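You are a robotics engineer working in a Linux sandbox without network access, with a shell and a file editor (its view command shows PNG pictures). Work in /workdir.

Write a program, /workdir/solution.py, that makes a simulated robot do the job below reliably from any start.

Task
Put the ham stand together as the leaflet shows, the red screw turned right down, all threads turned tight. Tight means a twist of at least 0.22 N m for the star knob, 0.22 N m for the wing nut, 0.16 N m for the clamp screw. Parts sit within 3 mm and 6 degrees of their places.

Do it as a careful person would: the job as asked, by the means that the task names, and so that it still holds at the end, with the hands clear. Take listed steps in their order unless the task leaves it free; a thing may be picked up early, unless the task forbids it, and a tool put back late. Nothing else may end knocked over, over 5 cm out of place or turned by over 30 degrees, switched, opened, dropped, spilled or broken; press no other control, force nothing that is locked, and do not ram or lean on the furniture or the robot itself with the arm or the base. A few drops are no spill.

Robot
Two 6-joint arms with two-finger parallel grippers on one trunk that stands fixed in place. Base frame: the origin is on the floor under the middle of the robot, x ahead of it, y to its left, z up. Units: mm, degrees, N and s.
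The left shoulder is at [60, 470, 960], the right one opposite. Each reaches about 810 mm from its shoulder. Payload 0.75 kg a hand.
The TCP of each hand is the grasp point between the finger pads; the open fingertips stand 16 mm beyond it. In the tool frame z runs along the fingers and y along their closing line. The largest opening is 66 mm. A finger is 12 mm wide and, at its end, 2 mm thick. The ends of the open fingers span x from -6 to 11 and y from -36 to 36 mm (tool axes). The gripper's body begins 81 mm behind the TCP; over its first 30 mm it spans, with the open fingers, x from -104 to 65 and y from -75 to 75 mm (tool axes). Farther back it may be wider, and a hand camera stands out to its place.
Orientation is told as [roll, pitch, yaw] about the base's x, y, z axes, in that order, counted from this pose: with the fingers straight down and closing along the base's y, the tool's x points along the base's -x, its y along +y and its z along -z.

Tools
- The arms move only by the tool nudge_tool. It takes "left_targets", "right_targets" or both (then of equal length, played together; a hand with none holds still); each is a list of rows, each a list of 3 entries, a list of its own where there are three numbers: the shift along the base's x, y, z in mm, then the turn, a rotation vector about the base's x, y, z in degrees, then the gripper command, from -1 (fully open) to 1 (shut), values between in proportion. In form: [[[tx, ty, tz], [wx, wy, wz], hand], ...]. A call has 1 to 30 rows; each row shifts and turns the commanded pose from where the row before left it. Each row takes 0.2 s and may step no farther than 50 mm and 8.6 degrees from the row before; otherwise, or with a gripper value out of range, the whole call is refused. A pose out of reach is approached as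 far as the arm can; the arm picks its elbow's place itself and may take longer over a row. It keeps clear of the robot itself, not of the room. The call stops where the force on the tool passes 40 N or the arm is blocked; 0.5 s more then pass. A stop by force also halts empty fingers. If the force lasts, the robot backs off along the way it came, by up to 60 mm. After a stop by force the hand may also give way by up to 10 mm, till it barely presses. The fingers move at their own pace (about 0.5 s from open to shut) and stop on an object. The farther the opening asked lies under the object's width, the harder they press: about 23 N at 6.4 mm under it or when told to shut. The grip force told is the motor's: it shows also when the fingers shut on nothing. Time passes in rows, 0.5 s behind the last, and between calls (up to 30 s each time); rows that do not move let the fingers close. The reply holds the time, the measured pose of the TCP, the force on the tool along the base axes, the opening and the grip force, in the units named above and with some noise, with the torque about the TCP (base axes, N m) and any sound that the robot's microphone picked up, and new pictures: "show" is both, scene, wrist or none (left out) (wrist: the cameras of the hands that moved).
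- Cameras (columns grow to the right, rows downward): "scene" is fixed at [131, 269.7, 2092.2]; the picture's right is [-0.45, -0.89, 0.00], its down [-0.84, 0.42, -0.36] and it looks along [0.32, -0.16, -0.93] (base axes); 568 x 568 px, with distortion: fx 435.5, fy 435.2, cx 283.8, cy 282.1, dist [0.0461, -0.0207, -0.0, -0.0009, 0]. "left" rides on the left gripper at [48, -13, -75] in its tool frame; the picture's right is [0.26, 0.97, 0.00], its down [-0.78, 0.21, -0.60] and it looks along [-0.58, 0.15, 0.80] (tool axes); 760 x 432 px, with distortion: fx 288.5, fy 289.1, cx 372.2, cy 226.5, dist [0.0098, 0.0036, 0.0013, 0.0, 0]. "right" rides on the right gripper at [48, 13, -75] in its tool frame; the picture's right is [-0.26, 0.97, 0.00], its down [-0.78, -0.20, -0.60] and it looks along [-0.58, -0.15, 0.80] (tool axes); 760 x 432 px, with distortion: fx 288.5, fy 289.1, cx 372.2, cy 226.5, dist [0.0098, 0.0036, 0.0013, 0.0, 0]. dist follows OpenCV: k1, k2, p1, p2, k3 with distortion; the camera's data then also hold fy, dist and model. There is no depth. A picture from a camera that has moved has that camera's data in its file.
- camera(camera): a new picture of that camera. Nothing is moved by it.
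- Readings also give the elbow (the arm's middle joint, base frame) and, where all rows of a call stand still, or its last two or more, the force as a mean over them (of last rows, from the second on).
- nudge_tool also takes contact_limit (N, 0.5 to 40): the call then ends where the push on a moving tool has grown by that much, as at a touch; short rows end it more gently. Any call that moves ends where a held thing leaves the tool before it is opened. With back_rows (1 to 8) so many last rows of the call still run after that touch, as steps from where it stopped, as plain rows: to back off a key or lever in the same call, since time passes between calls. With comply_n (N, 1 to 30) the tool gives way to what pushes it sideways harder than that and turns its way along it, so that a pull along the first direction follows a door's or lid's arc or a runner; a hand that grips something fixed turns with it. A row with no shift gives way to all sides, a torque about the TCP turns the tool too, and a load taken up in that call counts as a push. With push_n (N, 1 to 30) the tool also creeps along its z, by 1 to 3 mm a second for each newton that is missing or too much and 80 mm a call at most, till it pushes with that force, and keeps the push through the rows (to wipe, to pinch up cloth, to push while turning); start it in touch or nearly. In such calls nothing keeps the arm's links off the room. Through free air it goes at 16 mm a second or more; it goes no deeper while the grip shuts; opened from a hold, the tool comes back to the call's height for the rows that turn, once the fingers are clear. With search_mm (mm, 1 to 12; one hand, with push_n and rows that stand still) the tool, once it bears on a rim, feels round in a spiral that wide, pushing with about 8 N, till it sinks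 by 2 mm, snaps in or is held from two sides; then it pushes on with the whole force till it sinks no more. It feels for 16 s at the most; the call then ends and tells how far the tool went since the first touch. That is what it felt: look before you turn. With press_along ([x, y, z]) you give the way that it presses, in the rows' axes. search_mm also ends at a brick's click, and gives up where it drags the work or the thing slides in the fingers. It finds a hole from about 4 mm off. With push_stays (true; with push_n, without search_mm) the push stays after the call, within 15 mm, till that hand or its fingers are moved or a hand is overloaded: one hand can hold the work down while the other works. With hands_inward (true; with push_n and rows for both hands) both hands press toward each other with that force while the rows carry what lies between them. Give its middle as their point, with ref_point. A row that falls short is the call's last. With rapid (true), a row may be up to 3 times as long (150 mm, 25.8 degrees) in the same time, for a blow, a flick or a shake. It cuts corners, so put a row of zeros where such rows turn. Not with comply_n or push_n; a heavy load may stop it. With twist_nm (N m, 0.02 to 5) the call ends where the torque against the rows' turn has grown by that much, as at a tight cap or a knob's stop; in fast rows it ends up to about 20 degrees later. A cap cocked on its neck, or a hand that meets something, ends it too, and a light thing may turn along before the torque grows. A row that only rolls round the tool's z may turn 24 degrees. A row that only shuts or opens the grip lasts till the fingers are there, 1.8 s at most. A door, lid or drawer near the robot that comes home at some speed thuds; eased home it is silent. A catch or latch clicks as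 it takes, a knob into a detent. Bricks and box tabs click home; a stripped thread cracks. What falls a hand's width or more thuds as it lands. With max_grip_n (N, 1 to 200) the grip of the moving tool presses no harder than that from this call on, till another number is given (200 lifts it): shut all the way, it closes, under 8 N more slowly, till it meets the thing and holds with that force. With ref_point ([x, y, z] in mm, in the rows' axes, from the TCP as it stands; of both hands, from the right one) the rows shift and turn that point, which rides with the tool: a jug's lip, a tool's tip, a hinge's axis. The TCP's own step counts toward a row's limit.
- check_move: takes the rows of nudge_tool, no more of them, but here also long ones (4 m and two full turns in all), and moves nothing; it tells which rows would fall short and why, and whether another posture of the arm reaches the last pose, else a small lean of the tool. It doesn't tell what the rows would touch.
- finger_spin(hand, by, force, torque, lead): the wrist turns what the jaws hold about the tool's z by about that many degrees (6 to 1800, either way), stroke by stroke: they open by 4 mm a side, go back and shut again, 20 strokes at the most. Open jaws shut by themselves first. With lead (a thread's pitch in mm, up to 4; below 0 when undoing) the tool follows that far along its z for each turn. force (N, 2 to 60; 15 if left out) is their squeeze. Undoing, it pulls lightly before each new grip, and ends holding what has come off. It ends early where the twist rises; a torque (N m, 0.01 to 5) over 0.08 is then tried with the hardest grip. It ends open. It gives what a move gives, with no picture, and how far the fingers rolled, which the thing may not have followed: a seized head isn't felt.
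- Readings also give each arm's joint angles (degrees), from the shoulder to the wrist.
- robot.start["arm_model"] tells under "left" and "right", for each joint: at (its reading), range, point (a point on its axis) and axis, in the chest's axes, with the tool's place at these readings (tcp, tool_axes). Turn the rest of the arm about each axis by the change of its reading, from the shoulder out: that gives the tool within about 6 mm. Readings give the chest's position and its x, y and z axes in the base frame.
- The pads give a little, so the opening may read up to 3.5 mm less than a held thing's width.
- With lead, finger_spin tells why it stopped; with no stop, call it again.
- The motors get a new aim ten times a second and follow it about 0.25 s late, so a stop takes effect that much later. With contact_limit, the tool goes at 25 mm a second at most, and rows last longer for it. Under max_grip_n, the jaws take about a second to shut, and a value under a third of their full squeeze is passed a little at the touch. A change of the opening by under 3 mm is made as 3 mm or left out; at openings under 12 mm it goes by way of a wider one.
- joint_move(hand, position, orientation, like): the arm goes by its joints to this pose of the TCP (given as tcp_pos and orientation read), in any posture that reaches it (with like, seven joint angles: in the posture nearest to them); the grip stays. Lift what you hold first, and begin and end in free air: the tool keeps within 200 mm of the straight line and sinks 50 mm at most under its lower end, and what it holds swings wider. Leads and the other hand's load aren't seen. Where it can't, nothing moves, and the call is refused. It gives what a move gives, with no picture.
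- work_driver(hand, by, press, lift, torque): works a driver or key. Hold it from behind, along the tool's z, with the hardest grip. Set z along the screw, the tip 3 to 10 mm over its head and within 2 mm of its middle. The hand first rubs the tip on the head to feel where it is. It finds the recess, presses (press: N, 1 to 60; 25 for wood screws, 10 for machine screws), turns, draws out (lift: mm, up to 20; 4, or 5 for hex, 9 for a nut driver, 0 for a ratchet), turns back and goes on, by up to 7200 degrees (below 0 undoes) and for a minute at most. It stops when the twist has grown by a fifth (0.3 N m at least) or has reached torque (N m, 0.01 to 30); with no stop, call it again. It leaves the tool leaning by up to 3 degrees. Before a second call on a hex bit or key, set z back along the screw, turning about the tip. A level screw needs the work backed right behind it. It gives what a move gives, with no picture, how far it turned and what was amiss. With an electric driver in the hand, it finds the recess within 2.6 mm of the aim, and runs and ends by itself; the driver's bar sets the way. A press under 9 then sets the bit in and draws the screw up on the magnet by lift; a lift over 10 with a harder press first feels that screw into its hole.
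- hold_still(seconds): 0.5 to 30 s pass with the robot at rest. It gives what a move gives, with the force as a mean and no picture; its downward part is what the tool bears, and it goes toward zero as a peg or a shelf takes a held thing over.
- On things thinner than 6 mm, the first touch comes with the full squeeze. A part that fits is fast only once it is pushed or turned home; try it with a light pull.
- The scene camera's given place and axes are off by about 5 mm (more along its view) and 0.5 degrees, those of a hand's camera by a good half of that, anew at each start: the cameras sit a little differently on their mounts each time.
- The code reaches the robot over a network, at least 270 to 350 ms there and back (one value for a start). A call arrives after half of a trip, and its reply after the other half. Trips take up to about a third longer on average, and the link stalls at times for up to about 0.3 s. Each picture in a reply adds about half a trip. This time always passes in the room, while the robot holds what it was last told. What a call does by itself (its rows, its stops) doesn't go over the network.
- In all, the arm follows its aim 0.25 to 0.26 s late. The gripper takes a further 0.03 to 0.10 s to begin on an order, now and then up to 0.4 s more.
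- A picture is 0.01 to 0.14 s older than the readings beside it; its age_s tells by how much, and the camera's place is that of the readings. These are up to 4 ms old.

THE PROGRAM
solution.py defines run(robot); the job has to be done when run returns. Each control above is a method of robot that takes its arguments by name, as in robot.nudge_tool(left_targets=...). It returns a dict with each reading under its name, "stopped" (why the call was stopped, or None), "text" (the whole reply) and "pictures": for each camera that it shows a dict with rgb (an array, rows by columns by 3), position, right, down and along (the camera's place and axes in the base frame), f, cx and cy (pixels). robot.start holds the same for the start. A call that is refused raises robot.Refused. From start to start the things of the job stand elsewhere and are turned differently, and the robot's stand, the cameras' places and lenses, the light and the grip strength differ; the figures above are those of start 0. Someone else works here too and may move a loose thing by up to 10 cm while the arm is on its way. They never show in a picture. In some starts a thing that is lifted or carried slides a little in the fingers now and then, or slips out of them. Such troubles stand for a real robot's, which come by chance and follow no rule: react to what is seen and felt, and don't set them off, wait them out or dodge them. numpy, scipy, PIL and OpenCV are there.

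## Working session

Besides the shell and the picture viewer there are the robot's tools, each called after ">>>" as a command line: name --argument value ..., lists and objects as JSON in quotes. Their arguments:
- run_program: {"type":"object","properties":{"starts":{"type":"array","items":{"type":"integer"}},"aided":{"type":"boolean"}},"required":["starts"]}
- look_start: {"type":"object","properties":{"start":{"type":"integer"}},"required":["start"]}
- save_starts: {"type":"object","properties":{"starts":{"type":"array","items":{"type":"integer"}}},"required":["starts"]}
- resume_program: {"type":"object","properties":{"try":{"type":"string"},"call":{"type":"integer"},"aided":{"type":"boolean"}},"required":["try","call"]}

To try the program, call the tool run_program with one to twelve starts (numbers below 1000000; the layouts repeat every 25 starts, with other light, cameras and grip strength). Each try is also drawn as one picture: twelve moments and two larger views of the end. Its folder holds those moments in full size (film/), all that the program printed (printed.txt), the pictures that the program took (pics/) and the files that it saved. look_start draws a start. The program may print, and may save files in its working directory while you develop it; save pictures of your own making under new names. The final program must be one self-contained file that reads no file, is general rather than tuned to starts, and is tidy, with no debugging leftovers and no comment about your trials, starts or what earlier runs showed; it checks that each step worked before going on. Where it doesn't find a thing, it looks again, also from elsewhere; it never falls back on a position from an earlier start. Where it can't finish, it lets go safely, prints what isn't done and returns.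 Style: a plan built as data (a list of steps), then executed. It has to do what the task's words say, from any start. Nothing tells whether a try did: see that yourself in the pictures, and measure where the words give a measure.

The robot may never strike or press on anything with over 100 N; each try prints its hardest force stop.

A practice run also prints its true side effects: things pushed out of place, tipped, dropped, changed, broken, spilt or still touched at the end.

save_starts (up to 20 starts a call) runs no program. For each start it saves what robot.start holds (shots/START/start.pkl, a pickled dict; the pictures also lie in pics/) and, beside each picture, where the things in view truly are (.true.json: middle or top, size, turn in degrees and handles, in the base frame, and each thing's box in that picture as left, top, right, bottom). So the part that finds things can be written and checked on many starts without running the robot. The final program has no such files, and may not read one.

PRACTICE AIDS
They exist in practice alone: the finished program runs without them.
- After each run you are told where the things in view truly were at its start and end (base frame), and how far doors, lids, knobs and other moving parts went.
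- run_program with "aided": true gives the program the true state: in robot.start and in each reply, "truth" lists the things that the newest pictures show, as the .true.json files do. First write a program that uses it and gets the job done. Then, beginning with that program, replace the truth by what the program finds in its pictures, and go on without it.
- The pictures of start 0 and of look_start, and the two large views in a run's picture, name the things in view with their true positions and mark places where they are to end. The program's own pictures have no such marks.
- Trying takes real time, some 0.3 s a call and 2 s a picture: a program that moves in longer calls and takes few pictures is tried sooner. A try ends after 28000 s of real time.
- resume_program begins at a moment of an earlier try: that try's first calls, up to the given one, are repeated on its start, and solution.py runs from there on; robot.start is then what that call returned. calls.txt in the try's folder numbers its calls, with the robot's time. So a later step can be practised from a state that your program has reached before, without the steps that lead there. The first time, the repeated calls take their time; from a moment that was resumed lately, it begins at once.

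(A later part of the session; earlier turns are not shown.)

```bash
cd /workdir && cat src/60_routes.py src/65_grasps.py src/90_plan.py src/95_run.py
```

```text
# ---------------------------------------------------------------------------------------------
# Ways through the room, and places to look from.
# ---------------------------------------------------------------------------------------------
def between(start, stop):
    count = int(max(norm((forward(stop) - forward(start))[:3, 3]) / 8, norm(stop - start) / 3)) + 2
    return np.linspace(start, stop, count)


def route(arm, relief, goal, points):
    """Postures that lead from the arm's to the goal, with room for the hand and these points (tool frame)."""
    ends = np.array([arm.joints, goal])
    end_room, tools = relief.room_for(arm, ends, points), arm.place(ends)

    def lifted(tool, lift, back=0.0):
        inward = unit((arm.base[:3, 3] - tool[:3, 3]) * (1, 1, 0))
        return np.clip(arm.solve(shifted(tool, lift * EZ + back * inward)), JOINT_LOW, JOINT_HIGH)

    def ways_out(tool):
        upward = [(30, 0), (70, 0), (120, 0), (120, 50), (180, 0), (180, 80), (250, 40), (250, 130)]
        rearward = [(40, 0), (40, 50), (90, 20), (70, 110)]
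        return [lifted(tool, *step) for step in upward] + [lifted(backed(tool, back), lift) for back, lift in rearward]

    @cache
    def passable(start, stop, care):
        path = between(stops[start], stops[stop])
        away = norm(arm.place(path)[:, None, :3, 3] - tools[:, :3, 3], axis=-1)
        wanted = np.minimum((np.minimum(end_room - 1.2, 0.6 * care * end_room) + 0.1 * care * away).min(1), 14 * care)
        return start == stop or np.all(relief.room_for(arm, path, points) >= wanted)

    middle = arm.place(ends.mean(0))
    detours = [lifted(middle, max(height - middle[2, 3], 0), back) for height, back in ((180, 0), (270, 30), (320, 120), (320, 220))]
    exits, entries = ([end, *ways_out(tool)] for end, tool in zip(ends, tools))
    stops, count = np.array(exits + entries + detours), len(exits)
    options = [[0, a, *via, b, count] for a in range(count) for b in range(count, 2 * count)
               for via in [[]] + [[k] for k in range(2 * count, len(stops))]]
    options.sort(key=lambda option: norm(np.diff(stops[option], axis=0) * (2, 2, 2, 1, 1, 1), axis=1).sum())
    for care, option in itertools.product((1.0, 0.6, 0.3), options):
        legs = [(a, b) for a, b in zip(option, option[1:]) if a != b]
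        if all(passable(*leg, care) for leg in [legs[0], legs[-1], *legs[1:-1]]):
            return [stops[stop] for _, stop in legs]
    raise NoWay(f'the {arm.side} arm finds no free way')


def lookouts(arm, relief, target, distances, points):
    """Postures in which the hand's camera has a clear sight of a point: joint angles, camera poses and room."""
    bearing, tilt, distance, row = np.array(list(itertools.product(
        np.arange(-180, 180, 15), (-15, 0, 15, 30, 45, 60), distances, (-0.5, -0.25, 0.0)))).T
    rotation, mount = aim(bearing, tilt), arm.mount
    sight = rotation @ mount[:3, :3] @ unit(np.c_[0 * row, row, 1 + 0 * row])[..., None]
    tools = np.tile(np.eye(4), (len(row), 1, 1))
    tools[:, :3, :3], tools[:, :3, 3] = rotation, target - sight[..., 0] * distance[:, None] - rotation @ mount[:3, 3]
    joints = arm.solve(tools)
    joints = joints[(leeway(joints) > 2) & (sight[:, 2, 0] < -0.25)]
    eyes = (arm.place(joints) @ mount)[:, :3, 3]
    line = eyes[:, None] + (target - eyes)[:, None] * np.linspace(0, 0.8, 30)[:, None]
    joints = joints[(line[..., 2] > relief.height(line)).all(1)]
    room = relief.room_for(arm, joints, points)
    return joints[room > 11], arm.place(joints[room > 11]) @ mount, room[room > 11]


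# ---------------------------------------------------------------------------------------------
# Grasps, and chains of them that bring a part from where it lies to its seat.
# ---------------------------------------------------------------------------------------------
@dataclass
class Pinch:
    """Where the pads meet a part: the point between them, their closing line, the width there and how poor a hold it is."""
    point: tuple
    line: tuple
    width: float
    penalty: float = 0.0
    off_seat: float = 0.0   # how much poorer it is for putting the part in
    gap: float = 13.0       # how much wider than the part the jaws are opened

    @property
    def opening(self):
        return min(self.width + self.gap, WIDEST)


NEVER = np.inf
PINCHES = {
    'ring': [Pinch((0, 0, 5.5), EY, 38), Pinch((0, 0, 7.7), EY, 38, 1), Pinch((0, 14, 5), EZ, 10, 3, 2)],
    'column': [Pinch((0, 0, 74), EY, 30, 0.5), Pinch((0, 0, 34), EY, 30)],
    'sleeve': [Pinch((0, 0, 15), EY, 18), Pinch((0, 0, 22), EY, 18, 0.5), Pinch((0, 3, 15), EZ, 30, 2, NEVER)],
    'yoke': [Pinch((0, 0, 7), EY, 26), Pinch((22, 0, 12), EY, 26, 0.5), Pinch((45, 0, 21), EY, 26, 4, NEVER),
             Pinch((0, 4, 5.5), EZ, 11, 2, 2), Pinch((45, 4, 14), EZ, 28, 4, NEVER)],
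    'bar': [Pinch((0, 0, 6), EY, 26), Pinch((0, 0, 8.5), EY, 26, 0.5), Pinch((20, 0, 7), EY, 26, 1.5, 1),
            Pinch((45, 0, 7), EY, 26, 5, NEVER), Pinch((0, 6, 6), EZ, 12, 2, 2)],
    'knob': [Pinch((0, 0, 21.5), EY, 29), Pinch((0, 0, 21.5), EX, 34, 1.5), Pinch((0, 0, 6), EY, 18, 2, NEVER)],
    'screw': [Pinch((0, 0, 38), EY, 25.5), Pinch((0, 0, 38), EX, 30, 1), Pinch((0, 0, 12), EY, 7.8, 3, NEVER)],
    'foot': [Pinch((0, 0, 20), EY, 24), Pinch((0, 0, 20), EX, 24), Pinch((0, 0, 5), EY, 44, 1),
             Pinch((24, 12, 4), EZ, 8, 4, NEVER)],
    'nut': [Pinch((0, 0, 6.5), EY, 16), Pinch((0, 5, 5), EZ, 10, 1, NEVER, gap=9)],
    'cradle': [Pinch((0, 0, 31), EY, 38), Pinch((0, 0, 17), EX, 12, 2, NEVER), Pinch((0, 0, 10), EY, 12, 3, NEVER),
               Pinch((36, 11, 47), (-0.45, 0, 0.89), 5, 3, 2)],
    'dish': [Pinch((0, 0, 13), EY, 56), Pinch((22, 0, 13), EY, 56, 1), Pinch((54, 0, 13), EX, 2, 3)],
    'pin': [Pinch((0, 0, 46), EY, 12), Pinch((0, 0, 36), EY, 12)],
}
# How a part may be put down; all others upright.
RESTS = {'column': [UP, SIDE], 'yoke': [UP, SIDE], 'knob': [UP, SIDE], 'screw': [SIDE], 'cradle': [UP, SIDE]}
# Parts that fall upright when they are let go tipped on an edge: the ways in which that edge may lie, and how far out.
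TIPPING = {'nut': ((-30, 0, 30), 8), 'yoke': ((0,), 13), 'bar': ((0,), 13), 'foot': ((0,), 22)}
BRUSH = 5.0             # so much of the jaws' opening may then brush the ground
PAD_MIDDLE, FINGERTIP = 2.5, 16.0
REGRASP = 7.0           # what it costs to put a part down and take it anew
HAPHAZARD = 60.0        # the same if it is not known how it will come to lie
SPOTS = ([(x, y, DECK) for x, y in ((-52, 20), (0, -55), (-52, 85), (52, 60), (0, 115), (52, -15), (-52, -15))]
         + [(-92, y, MAT_TOP) for y in (-60, -20, 20, 60, -170, 170)]
         + [(x, side * y, MAT_TOP) for x in (-75, -30, 30) for y in (270, 330, 390, 450) for side in (1, -1)])
SKEWS = [14 * np.array(steps) for steps in itertools.product(range(-2, 3), repeat=3) if norm(steps) <= 2]
ROUGH_SKIN = np.vstack([skin(HAND_BODY, 22.0), skin(fingers(40), 18.0)])
HOVER = 22.0            # how far over a seat's entry a part is brought first


@dataclass
class Grasp:
    pinch: Pinch
    hold: np.ndarray    # the tool in the part's frame
    penalty: float


@cache
def grasps(kind):
    """The ways to close the fingers on a part without touching it elsewhere."""
    shape, found, body, jaws = PARTS[kind], [], Shape(HAND_BODY), cache(lambda opening: Shape(fingers(opening)))
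    for pinch, side, pitch, (depth, penalty) in itertools.product(
            PINCHES[kind], (1, -1), np.arange(0, 360, 7.5), ((3.5, 1.2), (6.5, 0.3), (10, 0))):
        line = side * unit(np.array(pinch.line, float))
        if side < 0 and pinch.point[:2] == (0, 0) and line[2] == 0:
            continue
        along = turn(line * pitch) @ unit(np.cross(line, EY if abs(line[1]) < 0.9 else EX))
        axes = np.c_[np.cross(line, along), line, along]
        hold = pose(pinch.point - axes @ (PAD_MIDDLE, 0, FINGERTIP - depth), axes)
        part = apply(inverse(hold), shape.skin)
        touching = [(jaws(pinch.width + 2.5).distance(part), 0), (body.distance(part), 5)]
        coming = [(jaws(pinch.opening).distance(part + back * EZ), 1) for back in (10, 25)]
        if all(distance.min() > least for distance, least in touching + coming):
            found.append(Grasp(pinch, hold, pinch.penalty + penalty))
    return found


@cache
def twins(kind):
    """The motions that bring a part onto itself."""
    shape = PARTS[kind]
    turns = [spun(EZ, yaw) for yaw in np.arange(0, 360, 360 / (shape.symmetry or 24))]
    return np.array(turns + [about(shape.middle, 180 * EX) @ other for other in turns if shape.flips])


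@cache
def releases(kind, upright):
    """The poses in which a part can be let go, from the one in which it is to rest, and their penalties."""
    sides, edge = TIPPING[kind] if upright and kind in TIPPING else ((), 0)
    tips = [(np.eye(4), 0)] + [(pose(EZ) @ spun(EZ, side + half) @ about(-edge * EY, tilt * EX) @ spun(EZ, -side - half), penalty)
                               for side in sides for half in (0, 180) for tilt, penalty in ((26, 1), (32, 1.5), (38, 3.5))]
    return np.vstack([tip @ twins(kind) for tip, _ in tips]), np.repeat([penalty for _, penalty in tips], len(twins(kind)))


def resting(kind, rotation):
    """A part's pose when it is turned so and touches the ground with its middle over the origin."""
    shape = PARTS[kind]
    return pose(-rotation @ shape.middle * (1, 1, 0) - (shape.corners @ rotation[2]).min() * EZ, rotation)


def nearest_twin(kind, placement, like):
    """Of the poses that fill the same space, the one that is turned least from another."""
    poses = placement @ twins(kind)
    best = poses[np.sum(poses[:, :3, :3] * like[:3, :3], axis=(1, 2)).argmax()]
    return best if PARTS[kind].symmetry else best @ spun(EZ, heading(like[:3, 0] @ best[:3, :3]))


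def displacement(kind, first, second):
    """How far any point of a part moves from one pose to another."""
    return norm(apply(first, PARTS[kind].corners) - apply(nearest_twin(kind, second, first), PARTS[kind].corners), axis=1).max()


def squared(kind, placement):
    """A round part's pose, turned about its own axis so that its y lies level."""
    if PARTS[kind].symmetry or abs(placement[2, 2]) > 0.9995:
        return placement
    return placement @ spun(EZ, np.degrees(np.arctan2(placement[2, 1], placement[2, 0])))


def pick_risk(room, arm, tools, opening):
    return room.risk_along(arm, [tools, backed(tools, 15), backed(tools, 40), shifted(tools, 30 * EZ)], opening)


def seat_risk(room, arm, tools, opening, depth, free_fall):
    """For tools that hold a part where it is to rest: the risk of bringing it there, and how far above they let go."""
    falls = [fall for fall in (0, 3, 6, 10, 16, 25, 35, 50, 65) if fall <= free_fall]
    above = np.arange(depth + HOVER, falls[-1], -25)
    risk, best = room.risk_along(arm, [shifted(tools, up * EZ) for up in above], opening), np.full(len(tools), np.inf)
    heights = np.zeros(len(tools))
    for fall in reversed(falls):
        some, there = np.isfinite(risk), shifted(tools, fall * EZ)
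        risk[some] = np.maximum(risk[some], room.risk(arm, there[some], opening))
        total = risk + 0.5 * fall ** 0.5
        better = total < best
        total[better] += room.risk(arm, backed(there[better], 35), opening) / 2
        better = total < best
        best[better], heights[better] = total[better], fall
    return best, heights


def rough_risk(room, arm, tools, opening):
    """A quick guess at pick_risk for open ground."""
    risk = np.maximum(strain(arm.solve(tools)), strain(arm.solve(shifted(tools, 30 * EZ))))
    for relief, points, least, weight, fade in ((ground(), np.vstack(fingers(opening)), 0.9, 3, 1.5),
                                                (room.whole, np.vstack(HAND_BODY), 6, 15, 4),
                                                (room.things, ROUGH_SKIN, 9, 25, 4)):
        some = np.isfinite(risk)
        clearance = relief.clearance(tools[some], points)
        risk[some] += np.where(clearance > least, weight * np.exp(-abs(clearance) / fade), np.inf)
    return risk


@dataclass
class Pick:
    cost: float
    arm: Arm
    grasp: Grasp
    tool: np.ndarray
    opening: float
    pose: np.ndarray        # the part's, as the twin that the grasp is meant for


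@dataclass
class Drop:
    cost: float
    pose: np.ndarray        # where the part touches down
    fall: float             # how far above that it is let go
    rest: np.ndarray        # where it comes to rest
    is_seat: bool = False


class Planner:
    """Weighs the ways to bring one kind of part into the seat of a step."""

    def __init__(self, arms, room, step, seat):
        self.arms, self.room, self.step, self.seat = arms, room, step, seat
        self.grasps, self.twins, self.checked = grasps(step.kind), twins(step.kind), set()
        self.penalty = np.array([grasp.penalty for grasp in self.grasps])
        self.turns = np.array([spun(EZ, yaw) for yaw in range(0, 360, 15)]) if step.twist else self.twins
        self.seating = self.table(seat, lambda *how: seat_risk(*how, step.depth, step.free_fall)[0], self.turns).min(-1)
        self.seating += [grasp.pinch.off_seat for grasp in self.grasps]

    def table(self, placement, risk_of, turns, narrower=0):
        """Risks by arm, grasp and turn of a part that lies so."""
        tools = squared(self.step.kind, placement) @ turns @ np.array([[grasp.hold] for grasp in self.grasps])
        openings = np.array([[grasp.pinch.opening] for grasp in self.grasps]) - narrower
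        risks = np.full((len(self.arms), *tools.shape[:2]), np.inf)
        for (k, arm), opening in itertools.product(enumerate(self.arms), np.unique(openings)):
            some = (tools[..., 2, 2] < 0.05) & (openings == opening)
            if some.any():
                risks[k][some] = risk_of(self.room, arm, tools[some], opening)
        return risks

    @cached_property
    def spots(self):
        """Free places on flat ground, well apart."""
        radius, found = PARTS[self.step.kind].radius, []
        for spot in np.array(SPOTS, float):
            flat = np.ptp(ground().height(spot + lathe([(0.55 * radius, 0)]))) < 1
            if flat and self.are_free(shifted(self.rests, spot)).mean() > 0.3 and all(norm(spot - other) > 70 for other in found):
                found.append(spot)
        return found

    @cached_property
    def rests(self):
        kind = self.step.kind
        return np.array([resting(kind, rotation) for rotation in attitudes(kind, RESTS.get(kind, [UP]), 20)])

    def are_free(self, poses):
        points = PARTS[self.step.kind].skin
        return (self.room.things.clearance(poses, points) > 10) & (ground().clearance(poses, points) > -1)

    @cached_property
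    def placements(self):
        """Poses in which the part can rest on free, flat ground."""
        return [placement for spot in self.spots for placement in shifted(self.rests, spot)[self.are_free(shifted(self.rests, spot))]]

    def ways_via(self, placement, risk_of):
        """The risks, by arm and grasp, of putting the part down so and of taking it from there."""
        turns, penalties = releases(self.step.kind, placement[2, 2] > 0.99)
        risks = self.table(placement, risk_of, turns, BRUSH * (penalties > 0)) + penalties
        return risks.min(-1), risks[..., penalties == 0].min(-1)

    @cached_property
    def via(self):
        """The ways by all placements; they are guesses until a chain leads there."""
        return np.stack([self.ways_via(placement, rough_risk) for placement in self.placements], -1)

    def onward(self, entry):
        """What it costs to go on from each placement; entry() tells what it costs to get there."""
        while True:
            (putting, taking), held = self.via, self.seating
            for _ in range(4):
                going = (taking + (self.penalty + held)[..., None]).reshape(-1, len(self.placements))
                lying = REGRASP + going.min(0)
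                held = np.minimum(self.seating, (putting + lying).min(-1))
            chain = [np.argmin(entry() + lying)]
            for _ in range(3):
                grip = np.unravel_index(going[:, chain[-1]].argmin(), held.shape)
                if held[grip] < self.seating[grip]:
                    chain.append(np.argmin(putting[grip] + lying))
            if self.checked.issuperset(chain):
                return lying
            for k in set(chain) - self.checked:
                self.via[..., k] = self.ways_via(self.placements[k], pick_risk)
                self.checked.add(k)

    def square_pick(self, placement, risk_of, narrower, extra):
        picking = self.table(placement, risk_of, self.twins, narrower) + self.penalty[:, None] + extra
        costs = picking + np.minimum(self.seating[..., None], HAPHAZARD)
        if costs.min() > picking.min() + self.seating.min() + REGRASP and self.placements:
            lying = self.onward(lambda: (picking.min(-1)[..., None] + self.via[0]).min((0, 1)))
            costs = np.minimum(costs, picking + (self.via[0] + lying).min(-1)[..., None])
        arm, k, twin = np.unravel_index(costs.argmin(), costs.shape)
        grasp, taken = self.grasps[k], squared(self.step.kind, placement) @ self.twins[twin]
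        return Pick(costs.min(), self.arms[arm], grasp, taken @ grasp.hold, grasp.pinch.opening - narrower, taken)

    def pick(self, placement):
        """How best to take a part that lies so: squarely, else with barely open jaws, else askew for them to square it."""
        shape, best = PARTS[self.step.kind], self.square_pick(placement, pick_risk, 0, 0)

        def skew_risk(room, arm, tools, opening):
            risk, jaws = pick_risk(room, arm, tools, opening), Shape(fingers(opening))
            for k in np.nonzero(np.isfinite(risk))[0]:
                part = apply(inverse(tools[k]) @ placement, shape.skin)
                risk[k] += 0 if min(jaws.distance(part + back * EZ).min() for back in (0, 12)) > 1.5 else np.inf
            return risk

        for skew in sorted(SKEWS, key=norm):
            narrower, extra = (0, 4 + norm(skew) / 3) if skew.any() else (6, 3)
            if best.cost > self.seating.min() + REGRASP * (1 + skew.any()) + extra:
                skewed = about(apply(placement, shape.bulk), placement[:3, :3] @ skew) @ placement
                other = self.square_pick(skewed, skew_risk, narrower, extra)
                if other.cost < best.cost:
                    best, other.pose = other, placement @ inverse(skewed) @ other.pose
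        return best

    def drop(self, arm, hold, pinch, may_seat):
        """Where best to bring a part that is held so: into its seat, or to a place where it can be taken anew."""
        kind, poses = self.step.kind, self.seat @ self.turns
        risk, falls = seat_risk(self.room, arm, poses @ hold, pinch.opening, self.step.depth, self.step.free_fall)
        k = risk.argmin()
        best = Drop(risk[k] + pinch.off_seat if may_seat else np.inf, poses[k], falls[k], poses[k], True)
        if best.cost > self.seating.min() + REGRASP and self.placements:
            ways = [releases(kind, placement[2, 2] > 0.99) for placement in self.placements]
            poses = np.vstack([squared(kind, placement) @ turns for placement, (turns, _) in zip(self.placements, ways)])
            places = np.repeat(np.arange(len(ways)), [len(turns) for turns, _ in ways])
            risk, falls = np.concatenate([penalties for _, penalties in ways]).astype(float), np.zeros(len(poses))
            for some, opening, free_fall in ((risk == 0, pinch.opening, 6), (risk > 0, pinch.opening - BRUSH, 0)):
                more, falls[some] = seat_risk(self.room, arm, poses[some] @ hold, opening, 0, free_fall)
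                risk[some] += more
            risk += self.onward(lambda: np.array([risk[places == k].min() for k in range(len(ways))]))[places]
            k = risk.argmin()
            best = min(best, Drop(risk[k], poses[k], falls[k], self.placements[places[k]]), key=lambda drop: drop.cost)
        return best if best.cost < HAPHAZARD else min(best, self.dump(arm, hold, pinch), key=lambda drop: drop.cost)

    def dump(self, arm, hold, pinch):
        """A way to put the part down as it comes, as near to its seat and as little tipped as may be."""
        kind = self.step.kind
        rotations = [aim(*how) @ hold[:3, :3].T for how in itertools.product(range(0, 360, 30), range(-60, 61, 15), (0, 45, 90, -45))]
        poses = np.array([shifted(resting(kind, rotation), spot) for spot in self.spots or SPOTS for rotation in rotations])
        risk, falls = seat_risk(self.room, arm, poses @ hold, pinch.opening, 0, 16)
        tipped = np.min([angle(poses[:, 2, :3], (twin @ np.r_[up, 0])[:3]) for up in RESTS.get(kind, [UP]) for twin in self.twins], axis=0)
        risk += HAPHAZARD + tipped / 8 + norm((poses - self.seat)[:, :3, 3], axis=1) / 60 + 30 * ~self.are_free(poses)
        k = risk.argmin()
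        return Drop(risk[k], poses[k], falls[k], poses[k])


# ---------------------------------------------------------------------------------------------
# The job, in the leaflet's order.
# ---------------------------------------------------------------------------------------------
@dataclass(eq=False)
class Step:
    name: str
    kind: str
    seat: np.ndarray        # the part's pose on the board when it is home
    entry: float            # the height at which its underside meets the post or hole
    free_fall: float = 0    # from how high over its seat it may be left to slide home
    lead_in: float = 0      # for a thread: how far it goes on before it has to be turned
    twist: float = 0        # for a thread: the twist that makes it tight, N m
    host: str = None        # the part that has its hole, if that is not in the board
    spread: float = 0       # how far to either side of its middle it has to find its way in
    shallow: bool = False   # whether it can seem to be in while an edge still lies on the rim
    part: Part = None       # the part that is taken for it

    @property
    def depth(self):
        return self.entry - self.seat[2, 3]

    def accepts(self, offset):
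        """Whether a part with this pose in the seat's frame is home, or on its thread."""
        shape, offset = PARTS[self.kind], nearest_twin(self.kind, offset, np.eye(4))
        *aside, up = apply(offset, shape.middle) - shape.middle
        if self.twist:
            has_bitten = up < self.depth - self.lead_in - 1.5
            return norm(aside) < 4 and -4 < up < self.depth + 0.5 and angle(offset[:3, 2], EZ) < (25 if has_bitten else 9)
        return norm(aside) < 2.5 and abs(up) < 1.6 and norm(turn_vector(offset)) < (3 if self.shallow else 5)


def pair(name, kind, x, y, z, entry, **more):
    return [Step(f'{side} {name}', kind, pose((sign * x, y, z)), entry, **more) for side, sign in (('far', 1), ('near', -1))]


PLAN = [
    Step('cradle foot on the studs', 'foot', pose((0, STUD_Y, DECK)), STUD_TOP, spread=STUD_X),
    *pair('wing nut', 'nut', STUD_X, STUD_Y, DECK + 8, STUD_TOP, lead_in=3, twist=0.22),
    Step('cradle in its foot', 'cradle', pose((0, STUD_Y, DECK + 8)), DECK + 28, free_fall=10, host='foot'),
    Step('drip dish in the recess', 'dish', pose((0, RECESS_Y, DECK - 5), turn(90 * EZ)), DECK, spread=40, shallow=True),
    *pair('steady pin', 'pin', PIN_X, PIN_Y, DECK - 17, DECK),
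    *pair('foot ring', 'ring', ROD_X, ROD_Y, DECK, ROD_TOP, free_fall=65),
    *pair('column', 'column', ROD_X, ROD_Y, DECK + 10, ROD_TOP, free_fall=50),
    Step('yoke on the columns', 'yoke', pose((0, ROD_Y, DECK + 90)), ROD_TOP, free_fall=35, spread=ROD_X),
    *pair('spacer sleeve', 'sleeve', ROD_X, ROD_Y, DECK + 118, ROD_TOP, free_fall=25),
    Step('clamp bar', 'bar', pose((0, ROD_Y, DECK + 148)), ROD_TOP, free_fall=10, spread=ROD_X),
    *pair('star knob', 'knob', ROD_X, ROD_Y, DECK + 160, ROD_TOP, lead_in=6, twist=0.22),
    Step('red clamp screw', 'screw', pose((0, ROD_Y, DECK + 135.5)), DECK + 160, lead_in=4, twist=0.16, host='bar'),
]
LOOSE_FITS = [step for step in PLAN if step.kind in ('cradle', 'dish', 'pin')]     # looked at once more at the end


def run(robot):
    job, left = Job(robot), PLAN + LOOSE_FITS
    try:
        job.survey()
        while left:
            job.do(left[0])
            left.pop(0)
    except (Trouble, GiveUp, robot.Refused) as trouble:
        print('Giving up:', trouble)
    with suppress(Trouble, robot.Refused):
        job.stand_down()
    print('Not done: ' + ', '.join(dict.fromkeys(step.name for step in left)) if left else 'The ham stand is put together.')
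```

```bash
cd /workdir && cat src/70_bench.py src/55_fit.py
```

```text
# ---------------------------------------------------------------------------------------------
# What is known of the workplace, and the looks that find it out.
# ---------------------------------------------------------------------------------------------
KIT = {'foot': 1, 'nut': 2, 'cradle': 1, 'dish': 1, 'pin': 2, 'ring': 2, 'column': 2, 'yoke': 1, 'sleeve': 2, 'bar': 1,
       'knob': 2, 'screw': 1}
STAND = {'board': BOARD, 'post': POSTS}
UNSURVEYED = ([box((-130, 232), (200, 600), (0, 100)), box((-130, 232), (-660, -50), (0, 85)),
               plate([(125, 0), (390, 0), (300, 270)], 290) - 160 * EY]
              + [lathe([(14, 0), (14, ROD_TOP + 10)], (x, ROD_Y)) for x in (-ROD_X, ROD_X)])
# The left arm's survey: the spot looked at, the bearing from the arm's own and the tilt; the right one's is mirrored.
SURVEY = [(120, 560, 0, 10), (-40, 520, 35, -10), (-20, 380, -30, -10), (130, 400, 20, 20), (110, 250, -35, 25),
          (-30, 250, 25, 0), (40, 150, 10, 25), (0, 60, -15, 20), (30, -20, 15, 40), (-20, 130, -40, 30),
          (60, 330, -60, 15), (60, 450, 55, 25)]
GOOD_FIT, SURE_FIT = 0.5, 0.75
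USUAL_SIDE = {kind: -400 if kind in ('foot', 'nut', 'cradle', 'dish', 'pin', 'screw') else 400 for kind in KIT}


@dataclass(eq=False)
class Part:
    kind: str
    pose: np.ndarray
    seated: bool = False

    @property
    def shape(self):
        return PARTS[self.kind]

    @property
    def centre(self):
        return apply(self.pose, self.shape.middle)


def board_centre(views, around, reach):
    """Where the views together show most of a board's top."""
    grid = np.moveaxis(np.mgrid[-reach - 80:reach + 80:3, -reach - 210:reach + 210:3, DECK:DECK + 1][..., 0], 0, -1) + around
    evidence = sum(view.shows(grid) * (view.chance('board', view.project(grid)) - 0.4) for view in views)
    score = cv2.blur(evidence, (133, 50), borderType=cv2.BORDER_CONSTANT)
    if score.max() < 0.15:
        raise Trouble('the board is not in sight')
    return grid[np.unravel_index(score.argmax(), score.shape)] - DECK * EZ


def settled(kind, placement):
    """A part's pose without the slight tilt that a fit gives to what in truth lies flat."""
    shape, up = PARTS[kind], placement[2, :3]
    lies = [EZ, -EZ] + ([EY, -EY] if shape.symmetry else [unit(up * (1, 1, 0) + 1e-9)])
    nearest = min(lies, key=lambda lie: angle(lie, up))
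    if np.radians(angle(nearest, up)) * shape.radius > 0.9:
        return placement
    return about(apply(placement, shape.middle), swing(placement[:3, :3] @ nearest, EZ)) @ placement


class Bench:
    def __init__(self, robot):
        self.arms = [Arm(robot, side) for side in SHOULDERS]
        self.parts, self.board, self.scenery, self.busy = [], np.eye(4), UNSURVEYED, None
        self.shunned, self.looked_after, self.last_seen = [], [], {}

    def room(self, without=None):
        parts = [apply(part.pose, piece) for part in self.parts if part is not without for piece in part.shape.pieces]
        return Room(self.scenery + [apply(self.board, piece) for piece in POSTS.pieces] + parts, self.shunned)

    def blockers(self, near, without=None):
        """What may hide something at this point."""
        return ([(part.shape, part.pose) for part in self.parts if part is not without and norm(part.centre - near) < 220]
                + [(FURNITURE, np.eye(4))] + [(shape, self.board) for shape in STAND.values() if without is not None])

    def go(self, arm, goal, room, load=np.zeros((0, 3)), opening=None):
        """Takes an arm to a posture, the other one having made way."""
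        if self.busy not in (None, arm):
            self.park()
        self.busy, openings = arm, [arm.opening] + [opening] * (opening is not None)
        stops = route(arm, room.whole, goal, np.vstack([*map(finger_skin, openings), load]))
        arm.width = arm.width if opening is None else opening
        arm.travel(stops)

    def park(self):
        if self.busy:
            self.go(self.busy, self.busy.parked, self.room())
            self.busy = None

    def find_board(self):
        """Lifts both hands well over the counter and looks for the board from there."""
        views = []
        for arm in self.arms:
            arm.travel([np.clip(arm.solve(shifted(arm.tool, 50 * EZ)), JOINT_LOW, JOINT_HIGH), arm.parked])
        for arm in self.arms:
            for bearing in (10, 35, 60):
                arm.travel([backward(pose([290, 0, 235], aim(0, 15))) - arm.hand * bearing * np.eye(6)[0]])
                views.append(arm.look())
            arm.travel([arm.parked])
        centre = board_centre(views, np.array([480, 80, COUNTER]), 300)
        for arm in self.arms:
            rebase(arm, [], pose(-centre))

    def sweep(self, arm, lower=0):
        """Views of all that lies on an arm's side of the counter."""
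        room, views = self.room(), []
        for x, y, bearing, tilt in SURVEY:
            target = np.array([x, arm.hand * y, 0.0])
            for more in range(0, 60, 5):
                rotation = aim(heading(target - arm.base[:3, 3]) + arm.hand * bearing, tilt + more)
                sight = rotation @ arm.mount[:3, :3] @ unit(np.array([0, -0.42, 1]))
                eye = target + sight / sight[2] * ((275 if y > 330 else 330) - lower - 1.5 * more)
                joints = arm.solve(pose(eye - rotation @ arm.mount[:3, 3], rotation))
                if leeway(joints) > 0 and room.whole.room_for(arm, joints[None], finger_skin(WIDEST))[0] > 13:
                    with suppress(NoWay):
                        self.go(arm, joints, room, opening=WIDEST)
                        views.append(arm.look())
                    break
        return views

    def survey(self):
        """Calibrates both arms on the board and finds the leaflet and the parts."""
        self.find_board()
        views = []
        for arm in self.arms:
            own = self.sweep(arm)
            level(arm, own, calibrate(arm, own))
            fit = refine(STAND, pose(board_centre(own, np.zeros(3), 60)), own, (9, 9, 0.3, 0.03, 0.03, 2), (10, 6, 3, 2, 1.2, 1.2))
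            if fit.share < 0.4:
                raise Trouble('the board is not where it seemed to be')
            rebase(arm, own, inverse(fit.pose))
            views += own
        self.scenery = [apply(find_leaflet(views), LEAFLET_STAND)]
        self.spot(KIT, views)
        for kind in filter(self.missing, KIT):
            self.search(kind)

    def missing(self, kind):
        return KIT[kind] - sum(part.kind == kind for part in self.parts)

    def spot(self, kinds, views):
        """Adds the missing parts of these kinds that the views show, and looks more closely where they leave doubt."""
        found = hulls(views)
        for closely, kind in itertools.product((False, True), sorted(kinds, key=lambda kind: -PARTS[kind].radius)):
            shape, (points, votes) = PARTS[kind], found[kind]
            for _ in range(4):
                known = [part for part in self.parts if part.kind == kind]
                for part in known:
                    votes = votes * (shape.distance(apply(inverse(part.pose), points)) > 9)
                if not self.missing(kind) or votes.sum() < 2:
                    break
                centre = likeliest(shape, points, votes)
                close = self.looks_at(centre, (170, 220), 3) if closely else []
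                fit = identify(kind, centre, views + close, self.blockers(centre, kind))
                part = Part(kind, settled(kind, fit.pose))
                if fit.score > (0.45 if closely else 0.53) and all(norm(part.centre - other.centre) > 8 for other in known):
                    self.parts.append(part)
                else:
                    votes = votes * (norm(points - centre, axis=1) > 1.3 * shape.radius)

    def look_at(self, arm, target, distances, unlike, room, load=np.zeros((0, 3))):
        """A view of a point, from well aside of some other places; None if the arm has no such outlook."""
        joints, cameras, space = lookouts(arm, room.whole, target, distances, np.vstack([finger_skin(arm.opening), load]))
        sights = target - cameras[:, :3, 3]
        apart = np.min([angle(sights, target - eye) for eye in unlike] + [np.full(len(joints), 50)], axis=0)
        costs = norm((joints - arm.joints) * (1, 1, 1, 0.5, 0.5, 0.5), axis=1) / 8 - apart + norm(sights, axis=1) / 6 - space
        for k in np.argsort(costs)[:3]:
            with suppress(NoWay):
                self.go(arm, joints[k], room, load)
                return arm.look()

    def looks_at(self, target, distances, count, arm=None, unlike=()):
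        arm = arm or min(self.arms, key=lambda arm: norm(arm.base[:3, 3] - target))
        room, views = self.room(), []
        for _ in range(count):
            view = self.look_at(arm, target, distances, [*unlike, *(view.pose[:3, 3] for view in views)], room)
            views += [view] if view else []
        return views

    def locate(self, part, views):
        """Fits a loose part anew about where it is thought to be, whichever way up it lies there."""
        if not views:
            raise NoWay('there is no place to look at the part from')
        kind, blockers = part.kind, self.blockers(part.centre, part)
        guesses = [part.pose] + [part.pose @ about(part.shape.middle, 180 * EX)] * (kind == 'column')
        fits = [refine({kind: part.shape}, guess, views, (5, 5, 3, 8, 8, 12), (6, 3, 2, 1.2, 1.2), blockers, grounded=True)
                for guess in guesses]
        fit = judge(kind, fits, views, blockers)[0]
        if fit.score < SURE_FIT:
            other = identify(kind, apply(fit.pose, part.shape.bulk), views, blockers)
            fit = other if other.score > fit.score + 0.03 else fit
        if fit.score < GOOD_FIT or presence(kind, fit.pose, views[-1], blockers) < 0.4:
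            raise Lost('the part is not where it was')
        part.pose = settled(kind, nearest_twin(kind, fit.pose, part.pose))

    def forget(self, part):
        self.parts.remove(part)
        self.last_seen[part.kind] = part.centre

    def catch_up(self, part, views):
        """Looks after the loose neighbours of a part that the views miss in their places."""
        for other in self.parts:
            if other not in (part, *self.looked_after) and not other.seated and norm(other.centre - part.centre) < 200:
                shares = [presence(other.kind, other.pose, view, self.blockers(other.centre, other)) for view in views]
                if min(shares) < 0.1 and not any(0.4 < share < 1 for share in shares):
                    self.looked_after.append(other)
                    try:
                        self.locate(other, self.looks_at(other.centre, (150, 210), 2))
                    except Lost:
                        self.forget(other)
                        self.search(other.kind)
                    raise Trouble(f'a {other.kind} beside it seems to have been moved')

    def search(self, kind):
        """Looks for missing parts of a kind: first round where one was last seen, then all over the counter."""
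        near = self.last_seen.pop(kind, None)
        side = USUAL_SIDE[kind] if near is None else near[1]
        if near is not None:
            self.spot([kind], self.looks_at(near * (1, 1, 0) + 15 * EZ, (260, 320), 4))
        for lower, arm in itertools.product((50, 90), sorted(self.arms, key=lambda arm: abs(arm.base[1, 3] - side))):
            if self.missing(kind):
                self.spot([kind], self.sweep(arm, lower))


# ---------------------------------------------------------------------------------------------
# Finding things in pictures and fitting their outlines.
# ---------------------------------------------------------------------------------------------
def outline(shape, placement, view, blockers=()):
    """What a view should show of a shape's silhouette and rims: points, pixels, normals, lengths and which are rims."""
    eye = apply(inverse(placement), view.pose[:3, 3])
    edges, rims = shape.edges, shape.rims
    edges = edges[(edges[:, 6:9] @ eye + edges[:, 9] > 0) != (edges[:, 10:13] @ eye + edges[:, 13] > 0)]
    rims = rims[np.sum(unit(eye - rims[:, :3]) * rims[:, 9:], 1) > 0.35]
    points, stretch = np.vstack([edges[:, :3], rims[:, :3]]), np.vstack([edges[:, 3:6], rims[:, 3:6]])
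    is_rim = np.arange(len(points)) >= len(edges)
    out = unit(np.cross(points - eye, stretch))
    out *= np.sign(np.sum(out * np.vstack([edges[:, 6:9] + edges[:, 10:13], rims[:, 6:9]]), 1))[:, None]
    distance = norm(points - eye, axis=1)
    own = shape.hit(eye, unit(points + out * (distance * ~is_rim / view.focus[0])[:, None] - eye))
    points, ahead, beside = (apply(placement, points + step) for step in (0, stretch, out))
    shown = np.where(is_rim, own > distance - 1, own == np.inf) & view.shows(points)
    for other, place in blockers:
        back = inverse(place)
        origin, rays = apply(back, view.pose[:3, 3]), unit(points - view.pose[:3, 3]) @ back[:3, :3].T
        near = shown & (norm(other.middle - origin) ** 2 - (rays @ (other.middle - origin)) ** 2 < other.radius ** 2)
        if near.any():
            shown[near] = other.hit(origin, rays[near]) > distance[near] - 2
    pixels, ahead, beside = view.project(np.array([points, ahead, beside])[:, shown])
    normals = unit((ahead - pixels)[:, ::-1] * (1, -1))
    normals *= np.sign(np.sum(normals * (beside - pixels), 1))[:, None]
    return points[shown], pixels, normals, norm(ahead - pixels, axis=1), is_rim[shown]


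def misfits(model, placement, views, reach, blockers, sharp=False):
    """For each bit of outline: its point, the way out, how far out its border lies (mm), its trust, length and blur."""
    rows = [np.zeros((0, 10))]
    for view, (label, shape) in itertools.product(views, model.items()):
        others = [(other, placement) for other in model.values() if other is not shape]
        points, pixels, normals, length, is_rim = outline(shape, placement, view, [*blockers, *others])
        if len(points):
            local = view.local(points)
            pixel = local[:, 2] / view.focus[0]
            offset, trust = (view.edge if sharp else view.border)(label, pixels, normals, is_rim, np.maximum(reach / pixel, 2.5))
            out = np.c_[normals, -np.sum(normals * local[:, :2], 1) / local[:, 2]] @ view.pose[:3, :3].T
            rows.append(np.c_[points, out, offset * pixel, trust, length * pixel, np.hypot(0.2, 0.5 * pixel)])
    return np.vstack(rows)


def sinkings(shape, placement):
    """Rows like those of misfits for the corners of a shape that lie under the ground."""
    corners = apply(placement, shape.corners)
    depth = ground().height(corners[:, None] + box((-3, 3), (-3, 3), (0,))).min(1) - corners[:, 2]
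    under = depth > 0.2
    return np.array([np.r_[corner, EZ, min(down, 2), 1, 60 / under.sum(), 0.4]
                     for corner, down in zip(corners[under], depth[under])]).reshape(-1, 10)


@dataclass
class Fit:
    pose: np.ndarray
    share: float        # how much of the outline lies on a border in the pictures
    length: float       # mm of outline in sight
    overlap: float = 0  # how far the silhouette and the patch with its label are the same

    @property
    def score(self):
        return (self.share + 2 * self.overlap) / 3


def refine(model, placement, views, spread, reaches=(8, 4, 2, 1.2, 1.2), blockers=(), axes=np.eye(3), grounded=False, sharp=False):
    """Moves a model (shapes by label) onto the pictures; spread is how far it may shift and turn along the axes."""
    start, shape = placement, next(iter(model.values()))
    prior = block_diag(axes, axes) @ np.diag(np.asarray(spread, float) ** -2) @ block_diag(axes, axes).T
    for reach in reaches:
        seen, centre = misfits(model, placement, views, reach, blockers, sharp), apply(placement, shape.middle)
        rows = np.vstack([seen, sinkings(shape, placement)]) if grounded else seen
        slope = np.c_[rows[:, 3:6], np.radians(np.cross(rows[:, :3] - centre, rows[:, 3:6]))]
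        offset, trust, length, blur = rows[:, 6:].T
        gone = np.r_[centre - apply(start, shape.middle), turn_vector(placement[:3, :3] @ start[:3, :3].T)]
        step = np.zeros(6)
        for tolerance in (1.5, 0.7, 0.4, 0.3):
            scale = np.maximum(tolerance * reach, 1.5 * blur)
            weight = trust * length / 10 / blur ** 2 / (1 + ((offset - slope @ step) / scale) ** 2)
            step = np.linalg.solve(slope.T @ (slope * weight[:, None]) + prior, slope.T @ (weight * offset) - prior @ gone)
        placement = shifted(about(centre, step[3:]) @ placement, step[:3])
    fitting, worth = (row[:len(seen)] for row in (trust / (1 + ((offset - slope @ step) / (2.5 * blur)) ** 4), length / blur))
    return Fit(placement, fitting @ worth / (worth.sum() + 1e-9), length[:len(seen)].sum())


def coverage(kind, placements, view, centre, blockers):
    """For poses of a part about a point: the areas in a view where it is and shows, is and fails to show, and shows besides."""
    shape, eye = PARTS[kind], view.pose[:3, 3]
    across = np.linalg.svd((centre - eye)[None])[2][1:]
    grid = centre + 1.3 * shape.radius * np.moveaxis(np.mgrid[-1:1:36j, -1:1:36j], 0, -1).reshape(-1, 2) @ across
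    grid = grid[view.shows(grid) & (norm(grid - centre, axis=1) < 1.3 * shape.radius)]
    if not len(grid):
        return np.zeros((len(placements), 3))

    def depths(other, place):
        return other.hit(apply(inverse(place), eye), unit(grid - eye) @ place[:3, :3])

    own, *bare = (view.chance(label, view.project(grid)[None])[0] for label in (kind, 'nothing', 'board', 'leaflet'))
    hidden = np.min([depths(*blocker) for blocker in blockers] + [np.full(len(grid), 1e6)], axis=0)
    claimed = np.any([depths(other, place) < np.inf for other, place in blockers if other is shape], axis=0)
    covers = np.array([depths(shape, placement) < hidden + 2 for placement in placements])
    return np.c_[covers @ own, covers @ (0.4 * (1 - own) + 0.6 * sum(bare)), ~covers @ (own * ~claimed)]


def judge(kind, fits, views, blockers, centre=None):
    """Some fits of one part, the best first."""
    centre = apply(fits[0].pose, PARTS[kind].middle) if centre is None else centre
    areas = sum(coverage(kind, [fit.pose for fit in fits], view, centre, blockers) for view in views)
    for fit, area in zip(fits, areas):
        fit.overlap = area[0] / (area.sum() + 5)
    return sorted(fits, key=lambda fit: -fit.score)


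def presence(kind, placement, view, blockers):
    """How much of what a view should show of a part has its label; 1 if it should show next to nothing."""
    there, missing, _ = coverage(kind, [placement], view, apply(placement, PARTS[kind].middle), blockers)[0]
    return there / (there + missing) if there + missing > 12 else 1.0


def hulls(views):
    """For each kind of part the points over the counter that the views see as such, with their votes."""
    grid = np.hstack([np.mgrid[-140:290:5, -720:720:5, 3:90:6].reshape(3, -1),
                      np.mgrid[-80:80:5, -200:200:5, 93:230:6].reshape(3, -1)]).T.astype(np.float32)
    votes, sights = np.zeros((len(grid), len(PARTS)), np.float32), np.zeros(len(grid), np.uint8)
    for view in views:
        local = view.local(grid)
        cells = np.nonzero((local[:, 2] > 20) & (norm(local, axis=1) < 750) & (abs(local[:, 0]) < 1.5 * local[:, 2]))[0]
        pixels = view.pixels(local[cells])
        clear = view.is_clear(pixels)
        cells, (column, row) = cells[clear], (pixels[clear] / 2).astype(int).T
        bare = sum(view.labels[label] / np.float32(255) for label in ('nothing', 'board', 'leaflet'))
        evidence = np.dstack([view.labels[kind] / np.float32(255) - 0.4 * bare - 0.05 for kind in PARTS])
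        votes[cells] += evidence[row, column] * np.minimum(350 / local[cells, 2:], 1.5)
        sights[cells] += 1
    votes[sights < 2] = 0
    return {kind: (grid[own > 0.2], own[own > 0.2]) for kind, own in zip(PARTS, votes.T)}


def best_views(views, point, count):
    """The nearest views that show a point, from as many sides as may be."""
    views, chosen = [view for view in views if view.shows(point + box((-8, 8), (-8, 8), (0,))).sum() > 1], []
    while views and len(chosen) < count:
        def worth(view):
            sight = point - view.pose[:3, 3]
            return min([angle(sight, point - other.pose[:3, 3]) for other in chosen] + [35]) / norm(sight) ** 2
        chosen.append(max(views, key=worth))
        views.remove(chosen[-1])
    return chosen


def identify(kind, centre, views, blockers):
    """The pose of a part whose bulk lies about a point, whichever way up it is."""
    shape, model, loose = PARTS[kind], {kind: PARTS[kind]}, (15, 15, 15, 25, 25, 25)
    views = best_views(views, centre, 6)
    if not views:
        return Fit(pose(centre), 0, 0)
    guesses = [pose(centre - rotation @ shape.bulk, rotation) for rotation in attitudes(kind, LIES[kind], 30)]
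    guesses = [shifted(guess, -min(ground().clearance(guess[None], shape.corners)[0], 0) * EZ) for guess in guesses]
    fits = [refine(model, guess, views[:3], loose, (12, 8, 5, 3), blockers, grounded=True) for guess in guesses]
    fits = [refine(model, fit.pose, views, loose, (5, 3, 2, 1.2, 1.2), blockers, grounded=True)
            for fit in judge(kind, fits, views, blockers, centre)[:5]]
    return judge(kind, fits, views, blockers)[0]


def likeliest(shape, points, votes):
    """The middle of the strongest cluster of votes."""
    centre = max(points[np.argsort(-votes)[:200]], key=lambda point: votes ** 2 @ (norm(points - point, axis=1) < 12))
    for reach in (1.5, 1.2, 1.0):
        near = norm(points - centre, axis=1) < reach * shape.radius
        centre = np.average(points[near], axis=0, weights=votes[near] ** 3 + 1e-9)
    return centre


def find_leaflet(views):
    """The pose of the leaflet's stand behind the board."""
    views = sorted(views, key=lambda view: -view.labels['leaflet'].sum(dtype=int))[:8]
    fits = [refine({'leaflet': LEAFLET}, pose((260, y, 0)), views, (40, 60, 0.1, 0.01, 0.01, 10), (50, 30, 16, 8, 4))
            for y in (-190, -120)]
    return max(fits, key=lambda fit: fit.share).pose
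```

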